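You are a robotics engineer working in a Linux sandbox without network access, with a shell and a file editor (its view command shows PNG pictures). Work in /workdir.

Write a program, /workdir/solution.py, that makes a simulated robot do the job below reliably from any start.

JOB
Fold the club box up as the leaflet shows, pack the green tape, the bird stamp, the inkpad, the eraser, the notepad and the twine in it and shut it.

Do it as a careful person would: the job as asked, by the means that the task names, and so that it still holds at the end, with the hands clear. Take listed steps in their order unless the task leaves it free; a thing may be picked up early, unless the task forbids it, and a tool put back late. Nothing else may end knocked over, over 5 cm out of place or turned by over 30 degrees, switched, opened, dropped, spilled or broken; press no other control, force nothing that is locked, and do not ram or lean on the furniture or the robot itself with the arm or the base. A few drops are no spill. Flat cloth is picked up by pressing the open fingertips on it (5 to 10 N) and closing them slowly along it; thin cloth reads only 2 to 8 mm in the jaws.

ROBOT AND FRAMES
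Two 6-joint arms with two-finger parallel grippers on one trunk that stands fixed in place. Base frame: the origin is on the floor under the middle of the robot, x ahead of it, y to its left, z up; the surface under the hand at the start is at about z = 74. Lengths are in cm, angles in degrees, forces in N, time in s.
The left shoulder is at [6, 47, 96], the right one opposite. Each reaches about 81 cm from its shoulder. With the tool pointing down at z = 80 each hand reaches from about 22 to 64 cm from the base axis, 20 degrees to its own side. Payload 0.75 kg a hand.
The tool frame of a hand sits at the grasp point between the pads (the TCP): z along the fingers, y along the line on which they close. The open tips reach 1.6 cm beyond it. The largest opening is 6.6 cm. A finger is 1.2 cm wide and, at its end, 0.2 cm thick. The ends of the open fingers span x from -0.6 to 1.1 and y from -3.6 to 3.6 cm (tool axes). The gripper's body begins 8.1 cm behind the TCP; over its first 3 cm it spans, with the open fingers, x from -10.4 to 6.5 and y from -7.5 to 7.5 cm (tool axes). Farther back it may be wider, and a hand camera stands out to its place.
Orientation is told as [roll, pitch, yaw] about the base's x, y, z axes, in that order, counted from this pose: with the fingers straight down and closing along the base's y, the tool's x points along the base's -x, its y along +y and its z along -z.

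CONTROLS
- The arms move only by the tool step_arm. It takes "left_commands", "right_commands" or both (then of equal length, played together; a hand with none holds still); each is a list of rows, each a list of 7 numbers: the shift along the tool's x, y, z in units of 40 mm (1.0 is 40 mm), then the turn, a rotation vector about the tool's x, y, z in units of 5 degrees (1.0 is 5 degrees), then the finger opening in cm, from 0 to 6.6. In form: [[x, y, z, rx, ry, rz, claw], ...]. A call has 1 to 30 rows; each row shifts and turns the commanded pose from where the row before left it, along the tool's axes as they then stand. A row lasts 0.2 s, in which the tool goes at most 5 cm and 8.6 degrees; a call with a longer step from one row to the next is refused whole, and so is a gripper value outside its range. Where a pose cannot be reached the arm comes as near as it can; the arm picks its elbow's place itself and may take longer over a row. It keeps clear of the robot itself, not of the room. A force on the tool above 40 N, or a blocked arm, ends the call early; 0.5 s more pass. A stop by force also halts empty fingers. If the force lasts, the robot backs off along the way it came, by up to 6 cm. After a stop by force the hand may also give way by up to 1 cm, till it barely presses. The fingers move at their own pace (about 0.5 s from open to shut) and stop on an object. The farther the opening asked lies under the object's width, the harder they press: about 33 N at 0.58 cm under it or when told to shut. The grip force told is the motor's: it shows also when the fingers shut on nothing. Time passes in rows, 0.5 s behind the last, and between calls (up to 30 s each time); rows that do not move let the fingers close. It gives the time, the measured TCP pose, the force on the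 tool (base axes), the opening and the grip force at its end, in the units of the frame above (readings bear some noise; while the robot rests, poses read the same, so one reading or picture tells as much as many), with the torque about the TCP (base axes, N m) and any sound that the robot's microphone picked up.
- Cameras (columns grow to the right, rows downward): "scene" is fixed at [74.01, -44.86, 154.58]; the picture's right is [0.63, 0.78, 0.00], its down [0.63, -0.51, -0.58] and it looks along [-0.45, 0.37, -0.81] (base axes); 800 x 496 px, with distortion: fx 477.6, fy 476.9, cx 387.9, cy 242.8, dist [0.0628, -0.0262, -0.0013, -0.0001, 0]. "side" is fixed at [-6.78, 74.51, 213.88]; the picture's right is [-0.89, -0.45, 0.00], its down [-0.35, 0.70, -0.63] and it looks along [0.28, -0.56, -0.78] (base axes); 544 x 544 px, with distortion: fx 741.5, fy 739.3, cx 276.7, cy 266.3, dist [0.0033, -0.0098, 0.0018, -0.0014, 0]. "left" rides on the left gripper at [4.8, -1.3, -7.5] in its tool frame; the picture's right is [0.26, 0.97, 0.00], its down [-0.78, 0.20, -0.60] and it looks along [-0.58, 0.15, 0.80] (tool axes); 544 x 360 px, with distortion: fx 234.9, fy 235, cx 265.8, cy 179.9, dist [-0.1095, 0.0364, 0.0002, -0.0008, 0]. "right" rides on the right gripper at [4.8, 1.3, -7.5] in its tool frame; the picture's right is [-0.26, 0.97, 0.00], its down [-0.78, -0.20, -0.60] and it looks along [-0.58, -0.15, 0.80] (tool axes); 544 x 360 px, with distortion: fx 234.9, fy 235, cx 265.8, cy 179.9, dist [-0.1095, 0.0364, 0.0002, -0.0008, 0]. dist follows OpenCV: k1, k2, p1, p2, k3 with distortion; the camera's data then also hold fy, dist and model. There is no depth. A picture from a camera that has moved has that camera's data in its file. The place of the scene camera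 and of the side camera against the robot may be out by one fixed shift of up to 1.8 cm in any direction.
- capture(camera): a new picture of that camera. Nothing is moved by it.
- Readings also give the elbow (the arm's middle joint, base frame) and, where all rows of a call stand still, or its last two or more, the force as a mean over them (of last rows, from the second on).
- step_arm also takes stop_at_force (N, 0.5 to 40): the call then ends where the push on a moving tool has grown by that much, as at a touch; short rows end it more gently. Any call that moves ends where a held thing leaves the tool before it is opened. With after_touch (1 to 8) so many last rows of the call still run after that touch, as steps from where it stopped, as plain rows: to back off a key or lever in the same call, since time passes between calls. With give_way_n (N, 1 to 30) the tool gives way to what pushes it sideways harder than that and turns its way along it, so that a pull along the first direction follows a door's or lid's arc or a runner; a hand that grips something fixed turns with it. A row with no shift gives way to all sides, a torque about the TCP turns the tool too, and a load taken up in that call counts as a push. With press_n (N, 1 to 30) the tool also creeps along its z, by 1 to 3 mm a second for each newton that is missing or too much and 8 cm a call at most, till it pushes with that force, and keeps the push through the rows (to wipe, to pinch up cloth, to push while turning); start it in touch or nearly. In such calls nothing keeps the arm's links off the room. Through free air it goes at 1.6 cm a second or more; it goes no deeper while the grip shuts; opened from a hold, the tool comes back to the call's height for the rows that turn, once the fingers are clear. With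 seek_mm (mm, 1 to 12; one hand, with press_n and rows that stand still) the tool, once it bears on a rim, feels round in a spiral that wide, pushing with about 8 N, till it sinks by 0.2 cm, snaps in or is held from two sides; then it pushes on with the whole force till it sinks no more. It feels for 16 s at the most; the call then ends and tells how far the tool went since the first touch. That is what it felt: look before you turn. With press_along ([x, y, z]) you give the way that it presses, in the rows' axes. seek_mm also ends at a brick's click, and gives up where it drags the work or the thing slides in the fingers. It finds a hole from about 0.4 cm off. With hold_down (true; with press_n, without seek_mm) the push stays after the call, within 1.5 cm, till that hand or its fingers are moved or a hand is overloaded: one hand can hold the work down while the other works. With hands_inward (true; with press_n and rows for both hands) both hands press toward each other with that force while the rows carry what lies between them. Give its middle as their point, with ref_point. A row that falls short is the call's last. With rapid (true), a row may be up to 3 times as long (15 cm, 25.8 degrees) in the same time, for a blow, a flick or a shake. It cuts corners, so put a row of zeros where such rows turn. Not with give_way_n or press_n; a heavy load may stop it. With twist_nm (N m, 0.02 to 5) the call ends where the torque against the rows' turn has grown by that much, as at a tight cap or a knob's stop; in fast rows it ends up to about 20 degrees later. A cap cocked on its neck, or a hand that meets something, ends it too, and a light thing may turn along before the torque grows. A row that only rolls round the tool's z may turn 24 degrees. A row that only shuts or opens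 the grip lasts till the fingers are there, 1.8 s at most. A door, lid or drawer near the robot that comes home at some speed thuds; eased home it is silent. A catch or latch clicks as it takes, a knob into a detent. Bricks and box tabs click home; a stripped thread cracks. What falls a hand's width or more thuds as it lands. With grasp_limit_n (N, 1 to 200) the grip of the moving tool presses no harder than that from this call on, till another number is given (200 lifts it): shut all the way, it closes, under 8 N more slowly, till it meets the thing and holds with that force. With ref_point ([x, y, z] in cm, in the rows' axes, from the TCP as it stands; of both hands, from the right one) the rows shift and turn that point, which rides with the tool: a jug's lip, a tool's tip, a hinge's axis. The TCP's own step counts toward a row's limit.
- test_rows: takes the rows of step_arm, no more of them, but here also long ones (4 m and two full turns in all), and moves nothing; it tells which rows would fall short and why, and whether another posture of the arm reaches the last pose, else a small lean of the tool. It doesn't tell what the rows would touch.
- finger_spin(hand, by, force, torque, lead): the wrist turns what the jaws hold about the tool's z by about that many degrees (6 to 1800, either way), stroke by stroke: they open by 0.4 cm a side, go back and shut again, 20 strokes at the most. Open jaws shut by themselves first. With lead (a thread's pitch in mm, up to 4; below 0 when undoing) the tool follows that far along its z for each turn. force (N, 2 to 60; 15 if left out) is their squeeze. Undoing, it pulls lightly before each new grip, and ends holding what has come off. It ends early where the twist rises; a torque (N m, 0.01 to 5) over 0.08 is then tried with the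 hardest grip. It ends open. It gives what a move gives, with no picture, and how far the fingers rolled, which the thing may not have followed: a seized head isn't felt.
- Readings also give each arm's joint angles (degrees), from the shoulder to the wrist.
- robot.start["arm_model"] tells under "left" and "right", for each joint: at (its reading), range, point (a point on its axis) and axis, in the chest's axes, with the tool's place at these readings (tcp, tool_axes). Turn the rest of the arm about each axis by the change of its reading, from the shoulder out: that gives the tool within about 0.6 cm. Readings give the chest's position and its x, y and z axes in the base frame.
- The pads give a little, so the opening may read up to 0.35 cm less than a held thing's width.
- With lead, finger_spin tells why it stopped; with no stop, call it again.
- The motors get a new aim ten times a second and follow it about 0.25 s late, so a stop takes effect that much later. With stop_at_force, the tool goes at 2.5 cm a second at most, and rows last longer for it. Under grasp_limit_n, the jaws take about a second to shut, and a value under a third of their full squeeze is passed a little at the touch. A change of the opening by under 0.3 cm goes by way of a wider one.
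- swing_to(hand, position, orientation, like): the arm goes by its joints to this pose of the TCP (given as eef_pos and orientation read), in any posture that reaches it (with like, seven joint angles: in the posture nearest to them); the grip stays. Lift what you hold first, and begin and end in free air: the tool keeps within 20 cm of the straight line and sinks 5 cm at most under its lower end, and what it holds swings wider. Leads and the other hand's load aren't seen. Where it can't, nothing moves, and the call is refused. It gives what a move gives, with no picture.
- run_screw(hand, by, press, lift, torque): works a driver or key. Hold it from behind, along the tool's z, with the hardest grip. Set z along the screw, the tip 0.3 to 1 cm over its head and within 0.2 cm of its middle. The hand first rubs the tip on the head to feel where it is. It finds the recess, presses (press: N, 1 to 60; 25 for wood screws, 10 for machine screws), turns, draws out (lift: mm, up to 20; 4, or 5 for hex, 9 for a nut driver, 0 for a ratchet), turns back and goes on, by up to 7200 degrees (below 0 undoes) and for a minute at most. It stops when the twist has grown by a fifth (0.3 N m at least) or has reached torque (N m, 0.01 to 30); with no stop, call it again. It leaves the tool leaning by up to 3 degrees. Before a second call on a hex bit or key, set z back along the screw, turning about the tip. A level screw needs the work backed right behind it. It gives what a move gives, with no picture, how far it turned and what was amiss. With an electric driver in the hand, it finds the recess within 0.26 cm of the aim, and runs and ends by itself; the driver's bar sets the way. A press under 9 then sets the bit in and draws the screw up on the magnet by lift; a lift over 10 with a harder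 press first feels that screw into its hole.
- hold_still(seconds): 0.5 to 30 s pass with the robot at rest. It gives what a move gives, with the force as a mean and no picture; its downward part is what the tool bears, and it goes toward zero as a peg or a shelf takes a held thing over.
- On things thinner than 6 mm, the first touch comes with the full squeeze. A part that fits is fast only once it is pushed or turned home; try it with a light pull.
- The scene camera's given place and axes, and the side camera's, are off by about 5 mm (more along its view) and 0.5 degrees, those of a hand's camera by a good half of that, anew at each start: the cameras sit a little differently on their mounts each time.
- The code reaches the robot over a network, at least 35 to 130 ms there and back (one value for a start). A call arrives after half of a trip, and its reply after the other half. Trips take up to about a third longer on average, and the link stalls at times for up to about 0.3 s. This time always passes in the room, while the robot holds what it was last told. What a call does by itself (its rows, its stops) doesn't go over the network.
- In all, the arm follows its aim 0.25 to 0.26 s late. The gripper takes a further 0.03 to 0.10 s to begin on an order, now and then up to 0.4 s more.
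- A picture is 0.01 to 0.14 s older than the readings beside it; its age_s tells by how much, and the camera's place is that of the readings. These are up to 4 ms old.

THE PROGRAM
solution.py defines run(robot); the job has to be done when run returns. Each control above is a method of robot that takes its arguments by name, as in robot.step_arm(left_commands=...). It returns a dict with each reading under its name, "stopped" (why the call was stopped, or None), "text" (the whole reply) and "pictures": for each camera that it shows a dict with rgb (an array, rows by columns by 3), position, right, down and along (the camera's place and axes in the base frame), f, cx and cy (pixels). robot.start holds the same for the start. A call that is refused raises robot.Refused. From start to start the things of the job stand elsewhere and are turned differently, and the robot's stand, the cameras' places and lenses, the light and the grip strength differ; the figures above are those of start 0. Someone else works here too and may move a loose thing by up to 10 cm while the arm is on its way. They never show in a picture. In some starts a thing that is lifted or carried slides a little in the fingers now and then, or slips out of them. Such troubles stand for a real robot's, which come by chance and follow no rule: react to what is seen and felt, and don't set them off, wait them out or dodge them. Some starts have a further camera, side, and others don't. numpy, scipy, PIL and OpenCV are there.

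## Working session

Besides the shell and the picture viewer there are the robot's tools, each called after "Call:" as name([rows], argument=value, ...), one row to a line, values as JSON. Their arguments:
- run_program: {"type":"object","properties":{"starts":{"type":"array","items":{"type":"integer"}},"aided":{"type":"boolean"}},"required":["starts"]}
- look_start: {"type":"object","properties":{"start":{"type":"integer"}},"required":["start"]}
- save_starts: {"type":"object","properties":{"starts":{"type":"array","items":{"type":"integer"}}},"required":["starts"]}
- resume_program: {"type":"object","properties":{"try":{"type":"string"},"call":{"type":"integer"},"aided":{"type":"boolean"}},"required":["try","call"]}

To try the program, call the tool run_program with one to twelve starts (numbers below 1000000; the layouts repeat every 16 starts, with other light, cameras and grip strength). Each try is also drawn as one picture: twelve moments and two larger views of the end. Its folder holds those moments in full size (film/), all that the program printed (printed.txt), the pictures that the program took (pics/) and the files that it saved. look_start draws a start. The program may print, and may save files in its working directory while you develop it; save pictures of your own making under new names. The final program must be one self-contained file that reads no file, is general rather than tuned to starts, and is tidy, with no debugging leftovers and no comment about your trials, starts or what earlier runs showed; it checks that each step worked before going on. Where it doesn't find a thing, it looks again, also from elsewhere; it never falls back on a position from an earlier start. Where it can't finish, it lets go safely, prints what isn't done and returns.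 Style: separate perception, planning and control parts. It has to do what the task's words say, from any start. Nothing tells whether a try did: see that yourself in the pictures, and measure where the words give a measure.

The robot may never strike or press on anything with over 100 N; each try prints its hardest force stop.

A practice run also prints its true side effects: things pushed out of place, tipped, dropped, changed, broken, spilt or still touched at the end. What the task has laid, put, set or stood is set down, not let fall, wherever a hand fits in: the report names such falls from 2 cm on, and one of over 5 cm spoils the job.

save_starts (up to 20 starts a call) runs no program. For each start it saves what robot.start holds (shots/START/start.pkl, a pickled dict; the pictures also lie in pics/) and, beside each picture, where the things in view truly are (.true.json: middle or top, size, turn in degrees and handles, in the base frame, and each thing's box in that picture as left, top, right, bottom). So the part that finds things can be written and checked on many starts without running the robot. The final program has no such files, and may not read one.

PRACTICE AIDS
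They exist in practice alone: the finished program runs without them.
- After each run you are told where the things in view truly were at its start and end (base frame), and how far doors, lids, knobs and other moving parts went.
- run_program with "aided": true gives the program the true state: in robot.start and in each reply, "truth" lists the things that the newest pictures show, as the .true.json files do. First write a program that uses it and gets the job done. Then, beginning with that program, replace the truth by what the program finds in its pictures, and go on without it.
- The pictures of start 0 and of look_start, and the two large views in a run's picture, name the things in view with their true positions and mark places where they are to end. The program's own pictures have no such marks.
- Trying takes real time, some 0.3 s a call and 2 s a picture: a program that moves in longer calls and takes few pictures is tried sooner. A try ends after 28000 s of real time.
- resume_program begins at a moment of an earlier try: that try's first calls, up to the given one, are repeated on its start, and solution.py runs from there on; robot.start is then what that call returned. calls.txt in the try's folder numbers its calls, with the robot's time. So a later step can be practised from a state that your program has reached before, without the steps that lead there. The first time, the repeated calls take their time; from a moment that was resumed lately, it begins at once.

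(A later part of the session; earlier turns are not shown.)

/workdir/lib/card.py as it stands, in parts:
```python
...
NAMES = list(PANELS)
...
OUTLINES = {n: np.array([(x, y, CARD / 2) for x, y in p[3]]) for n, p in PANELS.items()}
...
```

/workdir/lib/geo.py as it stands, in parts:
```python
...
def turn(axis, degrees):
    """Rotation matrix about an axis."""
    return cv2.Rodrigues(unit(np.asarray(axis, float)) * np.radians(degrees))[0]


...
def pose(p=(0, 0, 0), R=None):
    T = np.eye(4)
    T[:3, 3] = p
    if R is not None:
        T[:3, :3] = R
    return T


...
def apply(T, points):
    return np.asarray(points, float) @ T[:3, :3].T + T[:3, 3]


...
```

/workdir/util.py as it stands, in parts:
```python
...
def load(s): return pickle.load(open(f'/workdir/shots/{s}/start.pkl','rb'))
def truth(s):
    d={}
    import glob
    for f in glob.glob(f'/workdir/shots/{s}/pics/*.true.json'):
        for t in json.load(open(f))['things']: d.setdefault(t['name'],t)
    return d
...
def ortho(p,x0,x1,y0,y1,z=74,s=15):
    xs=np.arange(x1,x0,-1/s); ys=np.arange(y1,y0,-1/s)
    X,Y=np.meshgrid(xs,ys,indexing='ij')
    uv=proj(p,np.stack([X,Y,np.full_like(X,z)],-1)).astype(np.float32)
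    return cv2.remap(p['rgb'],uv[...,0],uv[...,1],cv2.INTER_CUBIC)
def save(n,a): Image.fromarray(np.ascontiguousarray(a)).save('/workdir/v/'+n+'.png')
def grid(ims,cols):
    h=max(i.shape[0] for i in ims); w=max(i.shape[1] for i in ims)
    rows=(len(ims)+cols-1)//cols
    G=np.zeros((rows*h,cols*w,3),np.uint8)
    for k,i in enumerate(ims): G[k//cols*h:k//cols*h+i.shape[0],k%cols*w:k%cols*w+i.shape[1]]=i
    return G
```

```bash
cd /workdir && cat lib/shape.py lib/fold.py
```

```text
from card import *

# ---------------------------------------------------------------------------------------------
# The gripper's shape, in the tip frame (origin between the fingertips, z along the fingers)
# ---------------------------------------------------------------------------------------------
FINGER_LENGTH = 7.0
BODY = [((-3.1, -7.5, -12.6), (2.9, 7.5, -9.6)), ((2.9, -3.0, -11.1), (5.9, 3.0, -9.0)),
        ((-11.2, -2.7, -15.6), (-3.1, 2.7, -11.1)), ((-3.5, -3.3, -23.0), (3.0, 3.3, -12.6))]


def block_points(low, high, step):
    axes = [np.linspace(a, b, int((b - a) / step) + 2) for a, b in zip(low, high)]
    points = np.stack(np.meshgrid(*axes), -1).reshape(-1, 3)
    return points[((points == low) | (points == high)).any(1)]


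def finger_surface(step):
    """Points on the finger on the +y side when the jaws are shut."""
    rows = []
    for back in np.arange(0, FINGER_LENGTH, step):
        low, high = vec(-0.47 - 0.356 * back, 0.097 * back), vec(0.48 + 0.203 * back, min(0.28 + 0.426 * back, 2.7))
        rows.append(np.c_[block_points_2d(low, high, step * (1 + 0.4 * back)), ])
        rows[-1] = np.c_[rows[-1], np.full(len(rows[-1]), -back)]
    return np.vstack(rows)


def block_points_2d(low, high, step):
    axes = [np.linspace(a, b, int((b - a) / step) + 2) for a, b in zip(low, high)]
    points = np.stack(np.meshgrid(*axes), -1).reshape(-1, 2)
    return points[((points == low) | (points == high)).any(1)]


FINGER = finger_surface(0.1)
CARRIAGE = block_points((-2.9, 0.3, -9.6), (2.3, 2.7, -FINGER_LENGTH), 0.8)
BODY_POINTS = np.vstack([block_points(low, high, 0.9) for low, high in BODY])


def finger_points(opening, side, points=FINGER):
    return (points + [0, opening / 2, 0]) * [1, side, 1]


def hand_points(opening):
    finger = np.vstack([FINGER[::5], CARRIAGE])
    return np.vstack([finger_points(opening, 1, finger), finger_points(opening, -1, finger), BODY_POINTS])


def outline_distance(outline, points):
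    """How far points (x, y) lie outside an outline."""
    a = outline[:, :2]
    d = np.roll(a, -1, 0) - a
    offset = points[:, None, :2] - a
    t = np.clip((offset * d).sum(2) / ((d * d).sum(1) + 1e-9), 0, 1)
    return np.linalg.norm(offset - t[..., None] * d, axis=2).min(1) * ~inside(outline, points)


def panel_distance(name, frame, points):
    local = apply(inverse(frame), points)
    return np.hypot(outline_distance(OUTLINES[name], local), np.maximum(np.abs(local[:, 2] - CARD / 2) - CARD / 2, 0))


def crease_frame(name):
    """A crease in the flat blank: x out along its panel, z up; folding turns x toward z."""
    _, point, axis, _ = PANELS[name]
    out = np.cross(Z, axis)
    return pose(vec(*point, CARD / 2), np.stack([out, np.cross(Z, out), Z], 1))


def pushed_angle(name, points, near):
    """The angle to which points, given in the frame of the parent panel, push a panel from behind."""
    crease = crease_frame(name)
    x, y, z = apply(inverse(crease), points).T
    radius = np.hypot(x, z)
    angle = near + wrap(np.degrees(np.arctan2(z, x) + np.arcsin(np.minimum(CARD / 2 / radius, 1))) - near)
    touching = inside(OUTLINES[name], apply(crease, np.c_[radius, y, 0 * y]))
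    return angle[touching].max() if touching.any() else -np.inf
from motion import *
from shape import *

SIDE = {"left": 1, "right": -1}
TAG = {"left": "+", "right": "-"}
OTHER = {"left": "right", "right": "left"}
SET_SHARE = 0.6                   # the share of a held fold that stays in a crease


def aim(lean, azimuth, yaw):
    """Tool axes: turned by yaw about the vertical, then leant so that they point toward azimuth."""
    a = np.radians(azimuth)
    return turn([np.sin(a), -np.cos(a), 0], lean) @ turn(Z, yaw) @ TOOL_DOWN


def inward(hand, lean, yaw=0.0):
    """Tool axes that lean out to the hand's own side."""
    return aim(lean, -90 * SIDE[hand], yaw)


def by_finger(point, R, opening, side):
    """The pose that puts the tip of the finger on this side of the tool's y at a point."""
    return pose(point, R) @ pose((0, -side * opening / 2, 0))


def axes(x, z):
    return np.stack([x, np.cross(z, x), z], 1)


def flat_grasp(point, heading, facing):
    """A pose that pinches the flat blank: fingers pointing along heading, tool y up (facing 1) or down."""
    along = turn(Z, heading) @ X
    return pose((*point, CARD / 2), axes(np.cross(facing * Z, along), along))


def set_angle(held):
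    """The angle at which a crease comes to rest after it has been held at another."""
    return 0.635 * (held - 12)


def polar(radius, degrees):
    return vec(radius * np.cos(np.radians(degrees)), 0, radius * np.sin(np.radians(degrees)))


def steps(first, last, size):
    return np.linspace(first, last, int(np.ceil(abs(last - first) / size)) + 1)


class Folder:
    """The hand movements that fold the box."""
    WORK_POSE = pose((35.5, -6.0, TABLE), turn(Z, 3))
    REST = {"left": pose((32, 20, TABLE + 14), aim(25, -70, -60)), "right": pose((33, -32, TABLE + 14), aim(20, 70, 55))}

    def __init__(self, world, mover):
        self.world, self.mover = world, mover

    def on_box(self, point, R):
        return self.world.box @ pose(point, R)

    def note(self, *what):
        pass

    def travel(self, hand, target, grip=None, height=7.0):
        """Up, across and down to a pose."""
        start = self.mover.aimed(hand)
        if grip is not None and grip < self.mover.arms[hand].grip - 1:
            self.mover.set_grip(hand, grip)
        level = max(TABLE + height, min(start[2, 3], target[2, 3]))
        way = [pose((*T[:2, 3], max(level, T[2, 3])), T[:3, :3]) for T in (start, target)]
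        self.mover.place(hand, [T for T, end in zip(way, (start, target)) if T[2, 3] > end[2, 3] + 0.2] + [target], grip)

    def rest(self, hand):
        self.mover.arms[hand].push = None
        start = self.mover.aimed(hand)
        if start[2, 3] < TABLE + 8:
            self.mover.move(hand, pose((*start[:2, 3], TABLE + 8), start[:3, :3]), free=True)
        self.mover.swing({hand: self.REST[hand]}, OPEN)

    def pin(self, hand, point, R, force=16.0, opening=SHUT, height=7.0, level=CARD):
        """Hold the card down on the table with the fingertips."""
        lowest = apply(pose(R=R), hand_points(opening))[:, 2].min()
        at = self.on_box((*point, level - lowest), R)
        self.travel(hand, pose(0.8 * Z) @ at, opening, height)
        self.mover.move(hand, at, speed=3)
        self.mover.press(hand, -force * Z)

    def slide(self, hand, target, point=(2.0, 0.0)):
        """Slide the box to a pose, by pressing on its floor with both fingertips."""
        start = self.world.box
        change = to_rotvec(target[:3, :3] @ start[:3, :3].T)[2]
        R = start[:3, :3].T @ aim(12, -55 * SIDE[hand], -55 * SIDE[hand] - change / 2)
        self.pin(hand, point, R, 9.0, OPEN)
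        held = inverse(start) @ self.mover.aimed(hand)
        self.mover.move(hand, target @ held, speed=5, spin=20)
        moved = self.mover.tip(hand) @ inverse(held)
        self.world.x[:2], self.world.x[5] = moved[:2, 3], self.world.x[5] + change
        self.mover.arms[hand].push = None
        self.mover.move(hand, pose(6 * Z) @ self.mover.aimed(hand), free=True)
        self.world.loosen(0.6, 3.0)

    def pinch_up(self, hand, name, along, width, lean=0.0, squeeze=11.0, force=22.0, tilt=16.0):
        """Start a flat flap: one fingertip holds its parent down while the other lifts its edge."""
        mover, arm = self.mover, self.mover.arms[hand]
        crease = self.world.frames()[PANELS[name][0]] @ crease_frame(name) @ pose((0, along, 0))
        inner = -1 if crease[:3, 0] @ vec(-0.3, 1, 0) > 0 else 1

        def at(degrees, opening, x, lift=0.0):
            R = turn(-Y, degrees) @ turn(X, -toward * lean) @ turn(Z, 90 * inner) @ TOOL_DOWN
            return crease @ by_finger((x, 0, CARD / 2 + lift + 0.4 * np.sin(np.radians(lean))), R, opening, inner)
        toward = np.sign(crease[:3, 1] @ (self.world.kinematics[hand].shoulder - crease[:3, 3]))
        x = width + 0.35 - OPEN
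        self.travel(hand, at(-2.2, OPEN, x, 0.8), OPEN)
        mover.move(hand, at(-2.2, OPEN, x), speed=3)
        mover.press(hand, -force * Z)
        self.note(hand, "pressed")
        mover.follow({hand: [arm.aim] * 5}, {hand: SHUT}, grasp_limit_n=squeeze)
        self.note(hand, "squeezed")
        opening = arm.width
        x = apply(inverse(crease) @ mover.tip(hand), (0, inner * opening / 2, 0))[0]
        mover.move(hand, [at(a, opening - 0.15 * (a / 17) ** 2, x) for a in steps(0, tilt, 2.4)], spin=12)
        mover.wait(1.5)
        self.note(hand, "lifted")
        held = arm.width > opening - 0.5
        arm.push = None
        mover.move(hand, at(tilt, arm.width, x, 0.5))
        mover.move(hand, at(0, OPEN, x, 5), OPEN, free=True, grasp_limit_n=200)
        return held

    def pushed(self, hand, name, sides=(1, -1)):
        """The angle to which the fingers now push a panel, by the arm's readings."""
        arm = self.mover.arms[hand]
        T = inverse(self.world.frames()[PANELS[name][0]]) @ self.mover.tip(hand)
        return max(pushed_angle(name, apply(T, finger_points(arm.width, side)), 100) for side in sides)

    def sweep_way(self, hand, name, along, width, skew=0.0, lean=42.0, opening=4.0):
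        """The poses in which a fingertip lies behind a flap, by the flap's angle.

        With a skew, the finger comes in from the flap's end, which then lies at along."""
        crease = self.world.frames()[PANELS[name][0]] @ crease_frame(name) @ pose((0, along, 0))
        outward = turn(Z, skew) @ X
        R = crease[:3, :3] @ turn(Z, skew + 180) @ aim(lean, 0, 90 * SIDE[hand])

        def at(degrees, out=0.0, lift=0.0):
            inset = np.sin(np.radians(skew)) * np.interp(degrees, (5, 40), (1.3, 2.2))
            radius = width - (np.interp(degrees, (30, 90), (1.4, 1.0)) if skew else np.interp(degrees, (3, 30), (0.55, 0.8)))
            point = polar(radius, degrees) - inset * Y + out * outward + lift * Z
            point[2] += np.interp(degrees, (120, 170), (0, 0.3))
            return by_finger(apply(crease, point), R, opening, SIDE[hand])
        return at

    def slip_under(self, hand, at, out=1.25, opening=4.0):
        self.travel(hand, at(2, out + 0.45, 0.7), opening, 6)
        self.mover.move(hand, [at(2, out), at(2.4, 0.1)], speed=3)
        self.note(hand, "under")

    def sweep(self, hand, name, at, goal, first=2):
        """Fold a flap right over with the finger that lies under it, and hold it there."""
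        mover = self.mover
        mover.move(hand, [at(a) for a in steps(first, goal, 9)[1:]], speed=4)
        more = np.clip(goal - self.pushed(hand, name), 0, 6)
        self.note(hand, "over", self.pushed(hand, name))
        mover.move(hand, at(goal + more), speed=3)
        mover.wait(5)
        self.note(hand, "held", self.pushed(hand, name))
        mover.move(hand, [at(a) for a in steps(goal, 0.5 * goal, 12)[1:]] + [at(0.4 * goal, 2.0, 2.5)], speed=6)
        self.world.expect(name, set_angle(goal), 6)

    def fold_ear(self, hand, end, goal=149.0, radius=3.5, height=2.3):
        """Pinch an ear from above, turn it right in about its crease, hold it and bring it back to square."""
        mover, s = self.mover, SIDE[hand]
        name = ("front ear" if end < 0 else "back ear") + TAG[hand]
        angles = self.world.angles
        grasp = pose((end * (EAR_X + radius), s * (HALF_Y + height), CARD / 2), axes(-end * X, -s * Y))

        def at(degrees, back=0.0):
            return panel_frames(self.world.box, {**angles, name: degrees})[name] @ grasp @ pose((0, 0, -back))
        first = angles[name]
        self.travel(hand, at(first, 3.5), 3.0, 9)
        mover.place(hand, at(first), speed=6)
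        mover.set_grip(hand, SHUT)
        self.note(hand, "pinched")
        for part in np.array_split(steps(first, goal, 7.5)[1:], 3):
            mover.move(hand, [at(a) for a in part])
            self.note(hand, "turned", part[-1])
        mover.wait(5)
        self.note(hand, "held")
        mover.move(hand, [at(a) for a in steps(goal, SET_SHARE * goal, 7.5)[1:]])
        mover.set_grip(hand, 2.0)
        self.note(hand, "opened")
        mover.move(hand, at(SET_SHARE * goal, 5), free=True)
        self.world.expect(name, SET_SHARE * goal, 6)

    def play(self, hand, keys, speed, **options):
        """Move through poses, each with its finger opening."""
        poses, openings, last = [], [], (self.mover.aimed(hand), self.mover.arms[hand].grip)
        for target, opening in keys:
            distance, angle = gap(last[0], target)
            count = int(np.ceil(max(distance / speed, angle / 35, abs(opening - last[1]) / 6, 0.01) / 0.2))
            for t in np.arange(1, count + 1) / count:
                poses.append(blend(last[0], target, t))
                openings.append(last[1] + t * (opening - last[1]))
            last = target, opening
        self.mover.follow({hand: self.mover.joint_path(hand, poses)}, {hand: openings}, **options)

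    def pin_floor(self, hand, x=0.0, force=16.0):
        self.pin(hand, (x, 2.2 * SIDE[hand]), inward(hand, 28), force)

    def on_side(self, hand, x, height=2.3):
        """The pose that pinches the hand's own side wall from above."""
        s = SIDE[hand]
        return self.world.frames()["side" + TAG[hand]] @ pose((x, s * (HALF_Y + height), CARD / 2), axes(-X, -s * Y))

    def pinch(self, hand, grasp, opening=3.0, back=3.5, height=9.0):
        self.travel(hand, grasp @ pose((0, 0, -back)), opening, height)
        self.mover.place(hand, grasp, speed=6)
        self.mover.set_grip(hand, SHUT)
        self.note(hand, "pinched")

    def let_go(self, hand, opening=2.0, back=5.0):
        self.mover.set_grip(hand, opening)
        self.mover.move(hand, self.mover.aimed(hand) @ pose((0, 0, -back)), free=True)

    def on_panel(self, name, grasp, box=None, **angles):
        """Where a pose, given in the flat blank, is carried by its panel."""
        return self.world.frames_at(self.world.box if box is None else box, {**self.world.angles, **angles})[name] @ grasp

    def raise_front(self, tip=33.0):
        """Tip the box up by a back ear, pinch the inner wall at its end, turn the front wall up and start its top."""
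        mover, box = self.mover, self.world.box
        ear = flat_grasp((EAR_X + 3.4, HALF_Y + 2.2), -113, 1)
        wall = flat_grasp((-13.5, 7.4), -95, -1)
        boxes = [box @ about(vec(0, -HALF_Y - 0.2, 0), X, a) for a in steps(0, tip, 6)]

        def fold(*keys):
            for first, last in zip(keys, keys[1:]):
                count = int(abs(sum(last) - sum(first)) / 6) + 2
                way = [dict(zip(("front", "top", "inner"), key)) for key in np.linspace(first, last, count)[1:]]
                mover.move("left", [self.on_panel("inner", wall, **angles) for angles in way])
                for name, angle in way[-1].items():
                    self.world.expect(name, angle, 7)
                self.note("left", *last)
        self.pinch("right", self.on_panel("back ear+", ear))
        mover.move("right", [self.on_panel("back ear+", ear, b) for b in boxes], spin=20)
        self.world.put(boxes[-1])
        self.note("right", "tipped")
        self.pinch("left", self.on_panel("inner", wall), 5.0, 4.5)
        fold((0, 0, 0), (45, 10, 10), (96, 12, 8), (96, 35, 3), (92, 62, 0))
        mover.wait(5)
        self.note("left", "held")
        fold((92, 62, 0), (52, 30, 0))
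        self.let_go("left", 3.0, 6.0)
        self.note("left", "out")
        mover.move("right", [self.on_panel("back ear+", ear, b) for b in boxes[::-1]], spin=20)
        self.world.put(box)
        self.let_go("right")
        self.note("right", "down")

    def roll_over(self, along=-5.0, lean=14):
        """Push the inner wall over the front ears and down, then press the double wall shut between the jaws."""
        def at(front, top, inner, off=0.0):
            heading = front + top + inner
            radius = np.interp(heading, (200, 245), (3.3, 3.9))
            frame = panel_frames(np.eye(4), {"front": front, "top": top, "inner": inner})["inner"]
            point = apply(frame, (-HALF_X - WALL - WALL_TOP - radius, along, -off))
            point += (-0.3 * max(0, np.sin(np.radians(heading))), 0, 0.47 * np.sin(np.radians(lean)))
            opening = np.interp(heading, (120, 165), (0, 1)) * max(0, point[0] + 6.6)
            R = turn(-Y, np.interp(heading, (100, 160), (7, 0))) @ inward("right", lean, 90)
            return self.world.box @ by_finger(point, R, opening, -1), opening
        first = [self.world.angles[name] for name in ("front", "top", "inner")]
        self.pin("left", (8.5, 1.0), inward("left", 30), 18)
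        self.travel("right", at(*first, 1.8)[0], SHUT, 12)
        self.play("right", [at(*first, 0.6), at(66, 42, 4, 0.3)], 4)
        for key in ((80, 58, 8), (84, 78, 12), (86, 88, 25), (87, 92, 40), (88, 94, 52), (89, 94, 62)):
            self.play("right", [at(*key)], 3)
            self.note("right", *key)
        self.mover.insist("right", *at(89, 94, 62), force=16)
        self.note("right", "low")

    def tray_grasp(self, hand, tipped):
        """A pinch on the hand's own side wall, with the tray tipped back about the back wall's crease."""
        point = apply(about(vec(HALF_X, 0, CARD / 2), Y, tipped), (0.3, SIDE[hand] * (HALF_Y + 0.05), 3.6))
        return self.on_box(point, turn(Y, 0.58 * tipped - 10) @ TOOL_DOWN) @ pose((0, 0, 0.7))

    def carry_tray(self, hand, target):
        """Slide the box along the table by the side wall that the hand holds."""
        self.world.put(target)
        self.mover.move(hand, self.tray_grasp(hand, 0), speed=6, spin=15)
        self.world.loosen(0.4, 3.0)
        self.note(hand, "carried")

    def tip_tray(self, hand, first, last):
        self.mover.move(hand, [self.tray_grasp(hand, a) for a in steps(first, last, 6)[1:]], speed=5)
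        self.note(hand, "tipped", last)

    def raise_back(self, goal=98.0):
        """Fold the back wall square to the floor, by standing the tray on it. The right hand keeps hold."""
        self.pin("left", (18.2, 3.0), aim(33, -94, 0), 22)
        self.world.lying = "back"
        self.tip_tray("right", 0, 50)
        self.world.expect("back", 50, 5)
        self.tip_tray("right", 50, goal)
        self.world.expect("back", 90, 5)
        self.mover.wait(5)
        self.tip_tray("right", goal, 44)
        self.world.expect("back", 44, 7)

    def fold_flap(self, goal=140.0):
        """Lift the lid by tipping the tray, put a finger under its flap, pin the lid and fold the flap over."""
        grasp, box = self.tray_grasp("left", self.world.angles["back"]), self.world.box

        def lifted(degrees):
            return about(apply(box, (HALF_X, 0, 0)), box[:3, 1], -degrees) @ grasp
        way = self.sweep_way("right", "flap", -7.5, 3.7, -70)
        self.travel("right", way(2, 3.0, 6), 4.0)
        self.pinch("left", grasp, height=13)
        self.mover.move("left", [lifted(6), lifted(12)], speed=4, spin=15)
        self.note("left", "lifted")
        self.slip_under("right", way, 2.4)
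        self.mover.move("left", [lifted(6), lifted(1)], speed=4, spin=15)
        self.let_go("left", 3.0)
        self.note("left", "off")
        self.pin("left", (14.2, 3.0), inward("left", 28), 22, height=13)
        self.note("left", "pinned")
        self.world.expect("flap", 14, 6)
        self.look("scene", "left", "right")
        self.sweep("right", "flap", self.sweep_way("right", "flap", -7.5, 3.7, -70), goal, 14)

    def fold_wing(self, hand, goal=151.0):
        name, along = "wing" + TAG[hand], -SIDE[hand] * 16.3
        self.pinch_up(hand, name, along, 3.76, 16)
        self.travel(hand, self.on_box((16, SIDE[hand] * 17, 7), inward(hand, 42)))
        self.pin(OTHER[hand], (14.5, -SIDE[hand] * 3.5), inward(OTHER[hand], 25))
        way = self.sweep_way(hand, name, along, 3.76)
        self.slip_under(hand, way)
        self.sweep(hand, name, way, goal)

    def set_down(self, hand):
        """Tip the tray forward onto its floor again, and keep hold of it."""
        first = self.world.angles["back"]
        self.pinch(hand, self.tray_grasp(hand, first))
        self.tip_tray(hand, first, -4)
        self.world.lying = "floor"
        self.world.expect("back", first, 8)

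    def against(self, name, point, R, off=0.0, **angles):
        """The pose in which the shut fingers touch a panel's outer face, their tip behind a point of it."""
        frame = self.on_panel(name, np.eye(4), **angles)
        local = pose((*point, 0), frame[:3, :3].T @ self.world.box[:3, :3] @ R)
        fingers = apply(local, np.vstack([finger_points(SHUT, side) for side in (1, -1)]))
        local[2, 3] -= fingers[inside(OUTLINES[name], fingers), 2].max() + off
        return frame @ local

    def on_lid(self, total, slant, opening=SHUT, flap=None, off=0.0):
        """The right hand's pose and opening with its rear fingertip on the lid, which has turned so far in all.

        The jaws' line slants against the lid. With a flap angle, the front finger folds the flap so far."""
        behind = np.interp(total, (70, 130), (3.2, 3.8))
        if flap is not None:
            opening = behind * np.sin(np.radians(flap)) / np.sin(np.radians(flap - slant))
        lid = panel_frames(np.eye(4), {"back": min(total, 90), "lid": max(total - 90, 0)})["lid"]
        R = turn(Y, 180 - total - slant) @ inward("right", np.interp(total, (45, 130, 143, 152), (50, 32, 30, 16)), 90)
        point = (HALF_X + WALL + LID + CARD / 2 - behind, np.interp(total, (70, 130), (-6.5, -1.0)), 0)
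        local = by_finger(point, lid[:3, :3].T @ R, opening, -1)
        fingers = apply(local, np.vstack([finger_points(opening, side) for side in ((1, -1) if opening < 1 else (-1,))]))
        local[2, 3] -= fingers[inside(OUTLINES["lid"], fingers), 2].max() + off
        return self.world.box @ lid @ local, opening

    def close_lid(self):
        mover, first, flap = self.mover, self.world.angles["back"], self.world.angles["flap"]

        def push(*keys):
            self.play("right", [self.on_lid(*key) for key in keys], 4)
            self.world.expect("back", min(keys[-1][0], 90), 5)
            self.world.expect("lid", max(keys[-1][0] - 90, 0), 5)
            self.note("right", *keys[-1])
        self.pinch("left", self.on_box((-5.33, 7.3, 3.5), inward("left", 40, -90)), 2.6, 3.5)
        mover.press("left", -8 * Z)
        way = [(total, 180 - total - np.interp(total, (45, 90, 135), (14, 26, 48))) for total in steps(first, 136, 8)]
        self.travel("right", pose(4 * Z) @ self.on_lid(*way[0], off=1.5)[0], SHUT, 15)
        mover.place("right", self.on_lid(*way[0], off=1.0)[0], speed=6)
        self.note("right", "ready")
        push(*way)
        push((137, -8, 3.0), (138, -8, 6.0))
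        push((140, 14, 6.0), (142, 35, 6.0))
        push((144, 36, None, 98))
        mover.arms["left"].push = None
        self.let_go("left", 1.8, 6)
        self.note("left", "off")
        self.rest("left")
        self.ck("p")
        push((151, 36, None, 109))
        push((157, 36, None, 112))
        push((162, 31, None, 113))
        push((166, 22, None, 112))
        self.snap("scene", "right")
        push((170, 2, 4.2), (172, -4, 4.2))
        push((176, -2, 3.2))
        push((181, 0, 3.2))
        self.ck("q")
        for seconds in (6, 30, 90):
            push((181, 0, 3.2))
            mover.press("right", -8 * Z)
            for _ in range(int(np.ceil(seconds / 30))):
                mover.wait(min(seconds, 30))
            self.note("right", "pressed", seconds)
            mover.arms["right"].push = None
            for off in (0.6, 1.6):
                push((180, 0, 3.2, None, off))
            mover.wait(5)
            self.note("right", "later")
        push((180, 0, 3.2, None, 4))
```

```bash
cd /workdir && cat lib/dev.py lib/ex.py seq.py util.py show.py t14.py solution.py; for r in 025 026 032 033; do echo "#### $r"; cat runs/${r}_start5/solution.py; done
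```

```text
"""development harness: logging, checkpoints, overlays"""
import sys, os, pickle, time, traceback
from motion import *
from PIL import Image
np.set_printoptions(precision=2,suppress=True,linewidth=200)
SH={'left side':'side+','right side':'side-','left front ear':'front ear+','right front ear':'front ear-','left back ear':'back ear+','right back ear':'back ear-','front wall':'front','wall top':'top','inner wall':'inner','back wall':'back','lid':'lid','lid flap':'flap','left lid wing':'wing+','right lid wing':'wing-'}
def log(*a):
    with open('log.txt','a') as f: print(*[np.round(x,2) if isinstance(x,(float,np.floating)) else x for x in a],file=f)
def _gs(p): return {k:v for k,v in p.__dict__.items() if k in ('camera','rgb','height','width','f','centre','dist','stated','q','pose')}
def _ss(p,d): p.__dict__.update(d); p._measure_colours()
Picture.__getstate__=_gs; Picture.__setstate__=_ss
def _wgs(w): return {k:v for k,v in w.__dict__.items() if k!='edges'}
World.__getstate__=_wgs
class Link:
    def __init__(s,robot,calls=0): s._r=robot; s.calls=calls; s.start=robot.start; s.Refused=robot.Refused; s.truth=robot.start.get('truth'); s.last=robot.start
    def __getattr__(s,n):
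        if n.startswith('_'): raise AttributeError(n)
        def f(**k):
            s.calls+=1; r=getattr(s._r,n)(**k); s.truth=r.get('truth',s.truth)
            if 'time_s' in r: s.last=r
            if r.get('stopped') or any('out of reach' in key for key in r): log('   STOP',s.calls,[l[:260] for l in r['text'].split('\n') if 'stop' in l or 'reach' in l or 'note' in l])
            for key in r:
                if 'sound' in key or 'heard' in key or 'microphone' in key: log('   SOUND',key,r[key])
            return r
        return f
def tstr(link):
    o=[]
    for t in link.truth or []:
        if t['name']=='club box': o.append('box %s %s t%s'%(t['centre'],t['yaw'],t['tilt']))
        elif 'now' in t and abs(t['now'])>.4: o.append('%s=%.0f'%(SH.get(t['name'][9:],t['name']),t['now']))
    return ' '.join(o)
def tang(link): return {SH[t['name'][9:]]:t['now'] for t in link.truth or [] if 'now' in t and t['name'][9:] in SH}
def overlay(W,p,e=None,k=1):
    im=p.rgb.copy()
    if k!=1: im=cv2.resize(im,None,fx=k,fy=k,interpolation=cv2.INTER_CUBIC)
    if e is None: e=Edges(p,W.camera_pose(p),W.frames()); e.found=e.visible=np.ones(len(e.pixels),bool)
    for u,f,v,s in zip(e.pixels,e.found,e.visible,e.silhouette):
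        cv2.circle(im,(int((u[0]+.5)*k),int((u[1]+.5)*k)),1,((0,150,0) if s else (0,0,255)) if f else (255,0,0) if v else (120,120,120),-1)
    return im
def aim(tilt,az,yaz):
    a=np.radians(az); return turn([np.sin(a),-np.cos(a),0],tilt)@turn(Z,yaz)@TOOL_DOWN
class Dev:
    def __init__(s,robot,resume=None):
        if resume:
            s.W,arms,calls=pickle.load(open('/workdir/runs/%s.ck'%resume,'rb')); s.link=Link(robot,calls)
            s.M=Mover.__new__(Mover); s.M.robot,s.M.world,s.M.arms,s.M.reading=s.link,s.W,arms,robot.start; return
        s.link=Link(robot); st=robot.start; s.W=W=World(st); s.M=Mover(s.link,W,st)
        pics=[Picture(c,p) for c,p in st['pictures'].items()]
        for p in pics:
            if p.camera in HANDS: log('mount',W.set_mount(p.camera,p,st),W.shift[p.camera]); W.attach(p,s.M.arms[p.camera].q)
        t=[t for t in st['truth'] if t['name']=='club box'][0]; W.x[:2]=t['centre'][:2]; W.x[5]=t['yaw']+90
        W.P[0,0]=W.P[1,1]=.05**2; W.P[5,5]=.3**2
        log('fit',W.update(pics),W.x[:6])
    def ck(s,name):
        pickle.dump((s.W,s.M.arms,s.link.calls),open(name+'.ck','wb')); log('CK',name,s.link.calls)
    def B(s,p,R=None): return s.W.box@pose(p,R)
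    def st(s,h,tag=''):
        a=s.M.arms[h]; Bi=inverse(s.W.box)
        log(s.link.calls,tag,h[0],'tip',(Bi@s.M.tip(h))[:3,3],'F',Bi[:3,:3]@a.force,'w',a.width,'|',tstr(s.link))
    def look(s,*cams,fit=True):
        ps=[s.M.picture(c) for c in cams]
        pickle.dump((s.W,ps,s.link.truth),open('look%03d.pk'%s.link.calls,'wb'))
        if fit:
            q=s.W.update(ps); log(s.link.calls,'look',cams,q,s.W.x[:6],{k:round(v) for k,v in s.W.angles.items() if abs(v)>.5},'|',tstr(s.link))
        for i,p in enumerate(ps): Image.fromarray(overlay(s.W,p,s.W.edges[i]) if fit else p.rgb).save('o%03d_%s.png'%(s.link.calls,p.camera))
        return ps
def guard(f):
    def run(robot):
        try: f(robot)
        except Exception: log("ERR",[(f.name,f.lineno) for f in traceback.extract_tb(sys.exc_info()[2])],traceback.format_exc().strip().split("\n")[-1][:300])
    return run
def startno(): return int(os.getcwd().split('start')[-1].split('_')[0].split('/')[0])
def tbox(link):
    t=[t for t in link.truth or [] if t['name']=='club box']
    return t[0] if t else None
def record(d):
    """log command minus reading and joint torques after each follow"""
    M=d.M; old=M.follow; data=[]
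    def follow(paths,*a,**k):
        old(paths,*a,**k)
        for h in paths:
            arm=M.arms[h]; T,J=arm.kinematics.jacobian(arm.q); r=M.reading
            tau=np.degrees(J[:3]).T@np.array(r[h+'_force'])/100+J[3:].T@np.array(r[h+'_ft_torque'])
            data.append((h,arm.command-arm.q,tau,arm.q.copy()))
        pickle.dump(data,open('stiff.pk','wb'))
    M.follow=follow
from shape import *
from scipy.spatial import cKDTree
def clear(W,hands,skip=()):
    """design check: hands = {name:(tip pose, opening)}"""
    out=[]; P={h:apply(T,hand_points(w)) for h,(T,w) in hands.items()}; F=W.frames()
    for h,p in P.items():
        T=hands[h][0]; wrist=apply(T,[-.6,0,-21.6]); nb=len(BODY_POINTS)
        plat=np.hypot(np.maximum(p[:,0]-17,0),np.maximum(p[:,2]-83.3,0)).min()
        ds={n:panel_distance(n,F[n],p).min() for n in NAMES if n not in skip}
        out.append('%s reach %.0f plat %.1f low %.2f body %.1f %s'%(h[0],np.linalg.norm(wrist-W.kinematics[h].shoulder),plat,p[:,2].min()-74,p[-nb:,2].min()-74,' '.join('%s:%.1f'%(n,v) for n,v in ds.items() if v<.8)))
    if len(P)==2: out.append('hands %.1f'%cKDTree(P['left']).query(P['right'])[0].min())
    return ' | '.join(out)
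"""dev wrapper of the folder: truth logging, dry runs"""
from dev import *
from fold import *
class F(Folder):
    def __init__(s,robot,resume=None):
        s.d=Dev(robot,resume); s.link=s.d.link; s.W=s.world=s.d.W; s.M=s.mover=s.d.M; s.ck=s.d.ck; s.last={}
    def note(s,h,*tag):
        a=s.M.arms[h]; Bi=inverse(s.W.box); t=tbox(s.link); A=tang(s.link)
        ch=' '.join('%s=%.0f'%(k,v) for k,v in A.items() if abs(v-s.last.get(k,0))>1.5); s.last.update({k:v for k,v in A.items() if abs(v-s.last.get(k,0))>1.5})
        log(s.link.calls,*tag,h[0],(Bi@s.M.tip(h))[:3,3],'F',(Bi[:3,:3]@a.force).round().astype(int),'w',a.width,s.M.reading.get(h+'_grip_force'),'|',t and '%s %s %s'%(t['centre'],t['yaw']+90,t['tilt'] or ''),ch)
    def snap(s,*cams):
        for c in cams: Image.fromarray(s.M.picture(c).rgb).save('s%03d_%s.png'%(s.link.calls,c))
    def look(s,*cams,shift=.4,yaw=1.5):
        W=s.W; W.loosen(shift,yaw)
        for k,v in tang(s.link).items():
            if abs(v)>1.5 or abs(W.angles[k])>1.5: W.expect(k,v,4)
        ps=[s.M.picture(c) for c in cams]; pickle.dump((W,ps,s.link.truth),open('look%03d.pk'%s.link.calls,'wb'))
        q=W.update(ps); t=tbox(s.link); A=tang(s.link)
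        log(s.link.calls,'look',*cams,q,W.x[[0,1,5]],t and (t['centre'][:2],t['yaw']+90),' '.join('%s:%.0f/%.0f'%(k,W.angles[k],v) for k,v in A.items() if abs(v)>1.5))
        for i,p in enumerate(ps): Image.fromarray(overlay(W,p,W.edges[i])).save('o%03d_%s.png'%(s.link.calls,p.camera))
class DryMover(Mover):
    def follow(s,paths,grips=None,free=False,**o):
        for h,path in paths.items():
            a=s.arms[h]; g=list(np.atleast_1d((grips or {}).get(h,a.grip))); g=(g+g[-1:]*len(path))[:len(path)]
            if 'grasp_limit_n' in o and g[-1]==0: g=[6.1]*len(path)
            for i,(q,w) in enumerate(zip(path,g)):
                a.q=a.aim=q; a.width=a.grip=w
                if i%s.every==0 or i==len(path)-1: s.scan(h)
            s.rows+=len(path)+3
    def scan(s,h):
        W=s.world; T=s.tip(h); p=apply(T,hand_points(s.arms[h].width)); o=OTHER[h]; F_=W.frames(); nb=len(BODY_POINTS)
        v={'reach':60.5-np.linalg.norm(apply(T,[-.6,0,-21.6])-W.kinematics[h].shoulder),'plat':np.hypot(np.maximum(p[:,0]-17,0),np.maximum(p[:,2]-83.3,0)).min(),
           'body':p[-nb:,2].min()-74,'hands':cKDTree(apply(s.tip(o),hand_points(s.arms[o].width))).query(p[::3])[0].min()}
        v.update({n:panel_distance(n,F_[n],p[p[:,2]<95]).min() for n in NAMES if (p[:,2]<95).any()})
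        for k,x in v.items(): s.worst[k]=min(x,s.worst.get(k,99))
    def wait(s,t): s.rows+=5*t
class Dry(Folder):
    def __init__(s,box=None,start=5):
        sys.path.append('/workdir'); from util import load
        st=load(start); s.W=s.world=W=World(st); s.M=s.mover=DryMover(None,W,st); s.M.worst={}; s.M.rows=0; s.M.every=2
        B=s.WORK_POSE if box is None else box; W.x[:2]=B[:2,3]; W.x[5]=to_rotvec(B[:3,:3])[2]
    def note(s,h,*tag):
        w=s.M.worst; print('%4.0f'%(s.M.rows/5),h[0],*[round(x,1) if isinstance(x,float) else x for x in tag],'|',' '.join('%s %.1f'%(k,v) for k,v in w.items() if v<{'reach':6,'plat':4,'body':3,'hands':6}.get(k,.5))); s.M.worst={}
    def look(s,*a,**k): pass
    def ck(s,n): pass
    def snap(s,*n): pass
    def set(s,**k):
        for n,v in k.items():
            for h in HINGES:
                if h.replace(' ','_').rstrip('+-')==n: s.W.expect(h,v,1)
from ex import *
def back_flap(f,goal=140):
    f.pinch('right',f.tray_grasp('right',0)); f.carry_tray('right',pose((28.5,-3.5,74),turn(Z,-5))); f.look('scene','left','right'); f.raise_back(); after_back(f,goal)
def after_back(f,goal=140):
    f.let_go('right',3.0); f.rest('right'); f.rest('left'); f.look('scene','left','right'); f.ck('h'); flap(f,goal)
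def flap(f,goal=140):
    f.fold_flap(goal); f.note('right','out'); f.rest('right'); f.rest('left'); f.look('scene','right'); f.ck('i')
def wings(f):
    for h in ('right','left'):
        f.fold_wing(h); f.rest(h); f.rest(OTHER[h]); f.look('scene',h)
    f.ck('k')
    f.set_down('right'); f.carry_tray('right',pose((37,-4,74),turn(Z,-3))); f.let_go('right'); f.rest('right'); f.look('scene','left','right'); f.ck('l')
def closing(f):
    f.pinch('right',f.tray_grasp('right',0)); f.carry_tray('right',pose((36,-4,74),turn(Z,-40))); f.let_go('right'); f.rest('right'); f.look('scene','left','right'); f.ck('m')
    f.close_lid(); f.rest('right'); f.rest('left'); f.M.wait(5); f.look('scene','left','right'); f.note('left','end'); f.ck('n')
import numpy as np, cv2, pickle, json
from PIL import Image
def load(s): return pickle.load(open(f'/workdir/shots/{s}/start.pkl','rb'))
def truth(s):
    d={}
    import glob
    for f in glob.glob(f'/workdir/shots/{s}/pics/*.true.json'):
        for t in json.load(open(f))['things']: d.setdefault(t['name'],t)
    return d
def proj(p,P):
    P=np.asarray(P,float); d=P-np.asarray(p['position'])
    x=d@np.asarray(p['right']); y=d@np.asarray(p['down']); z=d@np.asarray(p['along'])
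    x=x/z;y=y/z; k1,k2,p1,p2,k3=p['dist']; r2=x*x+y*y; k=1+k1*r2+k2*r2*r2+k3*r2**3
    xd=x*k+2*p1*x*y+p2*(r2+2*x*x); yd=y*k+p1*(r2+2*y*y)+2*p2*x*y
    return np.stack([p['f']*xd+p['cx'],p['fy']*yd+p['cy']],-1)
def ortho(p,x0,x1,y0,y1,z=74,s=15):
    xs=np.arange(x1,x0,-1/s); ys=np.arange(y1,y0,-1/s)
    X,Y=np.meshgrid(xs,ys,indexing='ij')
    uv=proj(p,np.stack([X,Y,np.full_like(X,z)],-1)).astype(np.float32)
    return cv2.remap(p['rgb'],uv[...,0],uv[...,1],cv2.INTER_CUBIC)
def save(n,a): Image.fromarray(np.ascontiguousarray(a)).save('/workdir/v/'+n+'.png')
def grid(ims,cols):
    h=max(i.shape[0] for i in ims); w=max(i.shape[1] for i in ims)
    rows=(len(ims)+cols-1)//cols
    G=np.zeros((rows*h,cols*w,3),np.uint8)
    for k,i in enumerate(ims): G[k//cols*h:k//cols*h+i.shape[0],k%cols*w:k%cols*w+i.shape[1]]=i
    return G
import sys,glob
from util import *
# show.py rundir cols scale pattern...
d=sys.argv[1]; cols=int(sys.argv[2]); k=float(sys.argv[3]); ims=[]
for pat in sys.argv[4:]:
    crop=None
    if '@' in pat: pat,c=pat.split('@'); crop=list(map(int,c.split(',')))
    for f in sorted(glob.glob('runs/%s/%s'%(d,pat))):
        a=np.array(Image.open(f).convert('RGB'))
        if crop: a=a[crop[1]:crop[3],crop[0]:crop[2]]
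        elif 'left' in f or 'right' in f: a=a[::-1,::-1]
        s=k*544/a.shape[1]; a=cv2.resize(np.ascontiguousarray(a),None,fx=s,fy=s,interpolation=cv2.INTER_AREA if s<1 else cv2.INTER_CUBIC)
        cv2.putText(a,f.split('/')[-1][:-4],(4,14),0,.5,(0,255,255),1); ims.append(a)
save('a',grid(ims,cols))
import sys; sys.path[:0]=['lib']
from seq import *
for yaw in (-3,):
  f=Dry(pose((36,-4,74),turn(Z,yaw))); f.set(side=89,front_ear=90,back_ear=87,front=90,top=81,inner=99,back=42,wing=90,flap=100); f.rest('left'); f.rest('right'); f.M.worst={}
  f.note=lambda h,*a: print(*a,f.M.arms[h].q.round(),round(f.M.arms[h].grip,1),clear(f.W,{k:(f.M.tip(k),f.M.arms[k].grip) for k in HANDS}))
  f.close_lid()
import sys; sys.path[:0]=['/workdir/lib','/workdir']
from ex import *
SURVEY=[(((30,2,13),aim(25,-65,-60)),((33,-26,13),aim(15,60,50))),
        (((27,22,16),aim(0,0,0)),((27,-36,16),aim(0,0,0))),
        (((43,18,14),aim(10,-20,0)),((44,-32,14),aim(10,20,0))),
        (((34,2,10),aim(25,-70,20)),((36,-20,10),aim(15,60,-20)))]
NAMES6=('green tape','eraser','notepad','bird stamp','inkpad','twine')
@guard
def run(robot):
    link=Link(robot); st=robot.start; W=World(st); M=Mover(link,W,st); T={}
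    def tr():
        for t in link.truth or []: T[t['name']]=t
    pics=[Picture(c,p) for c,p in st['pictures'].items()]; tr()
    for p in pics:
        if p.camera in HANDS: W.set_mount(p.camera,p,st); W.attach(p,M.arms[p.camera].q)
    def rep(q): t=T['club box']; log(link.calls,q,np.round([W.x[0]-t['centre'][0],W.x[1]-t['centre'][1],wrap(W.x[5]-t['yaw']-90)],2),[(e.picture.camera,int(e.found.sum()),int((e.visible|e.found).sum())) for e in W.edges])
    rep(W.find_box(pics)); fixed=[c for c in st['pictures'] if c not in HANDS]
    for k,pair in enumerate(SURVEY):
        M.swing({h:pose(vec(*p)+TABLE*Z,R) for h,(p,R) in zip(HANDS,pair)},OPEN)
        ps=[]
        for c in ['left','right']+(fixed if k in(1,2) else []): ps.append(M.picture(c)); tr()
        rep(W.fit(ps)); pics+=ps
    M.swing({h:Folder.REST[h] for h in HANDS})
    close=[]; rng=np.random.default_rng(startno())
    for n in NAMES6:
        if n not in T: log('no truth',n); continue
        h='left' if n in NAMES6[:3] else 'right'; c=vec(*T[n]['centre'])+np.r_[rng.uniform(-1.2,1.2,2),0]
        d=c-W.kinematics[h].shoulder; az=np.degrees(np.arctan2(d[1],d[0]))
        for back,yaw in ((9,az*.5),(5,az+rng.uniform(-50,50))):
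            for lean in (0,12,24,34,42,48):
                P=pose(c,aim(lean,az,yaw))@pose((0,0,-back)); P=pose((0,0,max(0,79.5-P[2,3])))@P
                if np.linalg.norm(apply(P,[-.6,0,-21.6])-W.kinematics[h].shoulder)<58: break
            if back==9: M.move(h,pose((0,0,max(0,84-M.aimed(h)[2,3])))@M.aimed(h),free=True); M.swing({h:pose(2*Z)@P})
            else: M.move(h,P,free=True)
            close.append((n,M.picture(h))); tr()
        if n=='notepad': M.move(h,pose(6*Z)@M.aimed(h),free=True); M.swing({h:Folder.REST[h]})
    pickle.dump((W,pics,close,T),open('/workdir/data/survey%d.pk'%startno(),'wb'))
#### 025
import sys; sys.path[:0]=['/workdir/lib']
from ex import *
@guard
def run(robot):
    f=F(robot,'017_start5/a'); M=f.M; B=f.on_box; W=f.W
    f.pinch_up('right','side-',0,4.53); f.look('right')
    f.travel('right',B((0,-17,7),inward('right',45)))
    f.pin_floor('left'); f.sweep('right','side-',0,4.53,143); f.note('right','out'); f.rest('right'); f.rest('left')
    f.look('scene','left')
    f.pinch_up('left','side+',0,4.53); f.look('left')
    f.travel('left',B((0,17,7),inward('left',45))); f.pin_floor('right'); f.sweep('left','side+',0,4.53,143); f.note('left','out')
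    f.rest('right'); f.look('scene','left','right')
    f.ck('b')
    note=f.note; f.note=lambda *a:None
    for h,e in (('left',-1),('right',-1),('right',1),('left',1)):
        o=OTHER[h]; f.rest(h); f.rest(o)
        f.pin(o,(12,-4*SIDE[h]) if e<0 else (-9.5,-5*SIDE[h]),inward(o,25),10); f.fold_ear(h,e); note(h,'out')
        f.rest(h); f.rest(o); f.look('scene',h)
    f.ck('c'); f.note=note
    f.raise_front(); f.rest('right'); f.rest('left'); f.look('scene','left','right')
    f.ck('d')
#### 026
import sys; sys.path[:0]=['/workdir/lib']
from ex import *
@guard
def run(robot):
    f=F(robot,'025_start5/b'); M=f.M; B=f.on_box; W=f.W
    note=f.note; f.note=lambda *a:None
    for h,e in (('left',-1),('right',-1),('right',1),('left',1)):
        o=OTHER[h]; f.rest(h); f.rest(o)
        f.pin(o,(11.5,-5*SIDE[h]) if e<0 else (-9.5,-5*SIDE[h]),inward(o,32 if e<0 else 25),10); f.fold_ear(h,e); note(h,'out')
        f.rest(h); f.rest(o); f.look('scene',h)
    f.ck('c'); f.note=note
    f.raise_front(); f.rest('right'); f.rest('left'); f.look('scene','left','right')
    f.ck('d')
#### 032
import sys; sys.path[:0]=['/workdir/lib']
from ex import *
@guard
def run(robot):
    f=F(robot,'028_start5/d'); M=f.M; B=f.on_box; W=f.W
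    f.roll_over()
    f.ck('e')
    f.rest('left'); f.note('right','unpinned')
    M.set_grip('right',0); M.wait(1); f.note('right','shut')
    for k in range(1):
        M.set_grip('right',M.arms['right'].width+.1); f.note('right','ease')
        M.set_grip('right',0); M.wait(1); f.note('right','shut')
    f.ck('f')
    T=M.aimed('right')
    for a in (-5,-10,3,-10,0):
        M.move('right',about(T[:3,3],W.box[:3,1],a)@T); f.note('right','rock',a)
#### 033
import sys; sys.path[:0]=['/workdir/lib']
from ex import *
@guard
def run(robot):
    f=F(robot,'032_start5/f'); M=f.M; B=f.on_box; W=f.W
    f.look('left','scene',shift=.8)
    M.set_grip('right',1.0); f.note('right','ease')
    R=inward('left',28,-45)
    f.travel('left',B((-5.25,6,5.8),R),SHUT,10); f.snap('left')
    M.move('left',B((-5.25,6,4.95),R),speed=2); f.note('left','touch')
    for F_ in (6,12,18,24):
        M.press('left',-F_*Z); f.note('left','press',F_)
    M.set_grip('right',0); f.note('right','shut')
    M.set_grip('right',2.5); f.note('right','open')
    f.rest('left'); f.note('left','off')
    M.move('right',M.aimed('right')@pose((0,0,-7)),free=True); f.note('right','off')
    f.rest('right'); f.look('scene','left','right')
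    f.ck('g')
```

```bash
cd /workdir && cat > t20.py <<'E'
import sys; sys.path[:0]=['lib']
from util import *
from card import *
ims=[]
for s in range(16):
    T=truth(s); k=3.2
    st=load(s); p=st['pictures'].get('side') or st['pictures']['scene']
    im=np.ascontiguousarray(ortho(st['pictures']['scene'],8,84,-66,54,s=k))
    def px(P): return (int((54-P[1])*k),int((84-P[0])*k))
    def draw(B,c):
        for n in NAMES: cv2.polylines(im,[np.array([px(q) for q in apply(B,OUTLINES[n])])],True,c,1)
    b=T['club box']; draw(pose(b['centre'],turn(Z,b['yaw']+90)),(255,0,0)); draw(pose((35.5,-6,74),turn(Z,3)),(0,0,255))
    for n,t in T.items():
        if 'club' in n or 'centre' not in t: continue
        cv2.circle(im,px(t['centre']),6,(0,255,255),1); cv2.putText(im,n.split()[-1][:3],(px(t['centre'])[0]+6,px(t['centre'])[1]),0,.35,(255,255,255))
    cv2.putText(im,str(s),(4,14),0,.5,(255,255,0),1)
    ims.append(im)
save('a',grid(ims,4))
print([ (n,t.get('size'),t.get('yaw')) for n,t in T.items() if 'club box' not in n])
E
python3 t20.py
```

```text
[('green tape', [3.6, 3.6, 1.8], 78.0), ('bird stamp', [3.6, 2.8, 2.0], -94.0), ('inkpad', [3.3, 3.3, 1.9], 84.0), ('eraser', [4.2, 2.2, 1.6], -67.0), ('notepad', [4.0, 4.0, 1.6], -163.0), ('twine', [3.2, 3.2, 2.0], -52.0)]
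```

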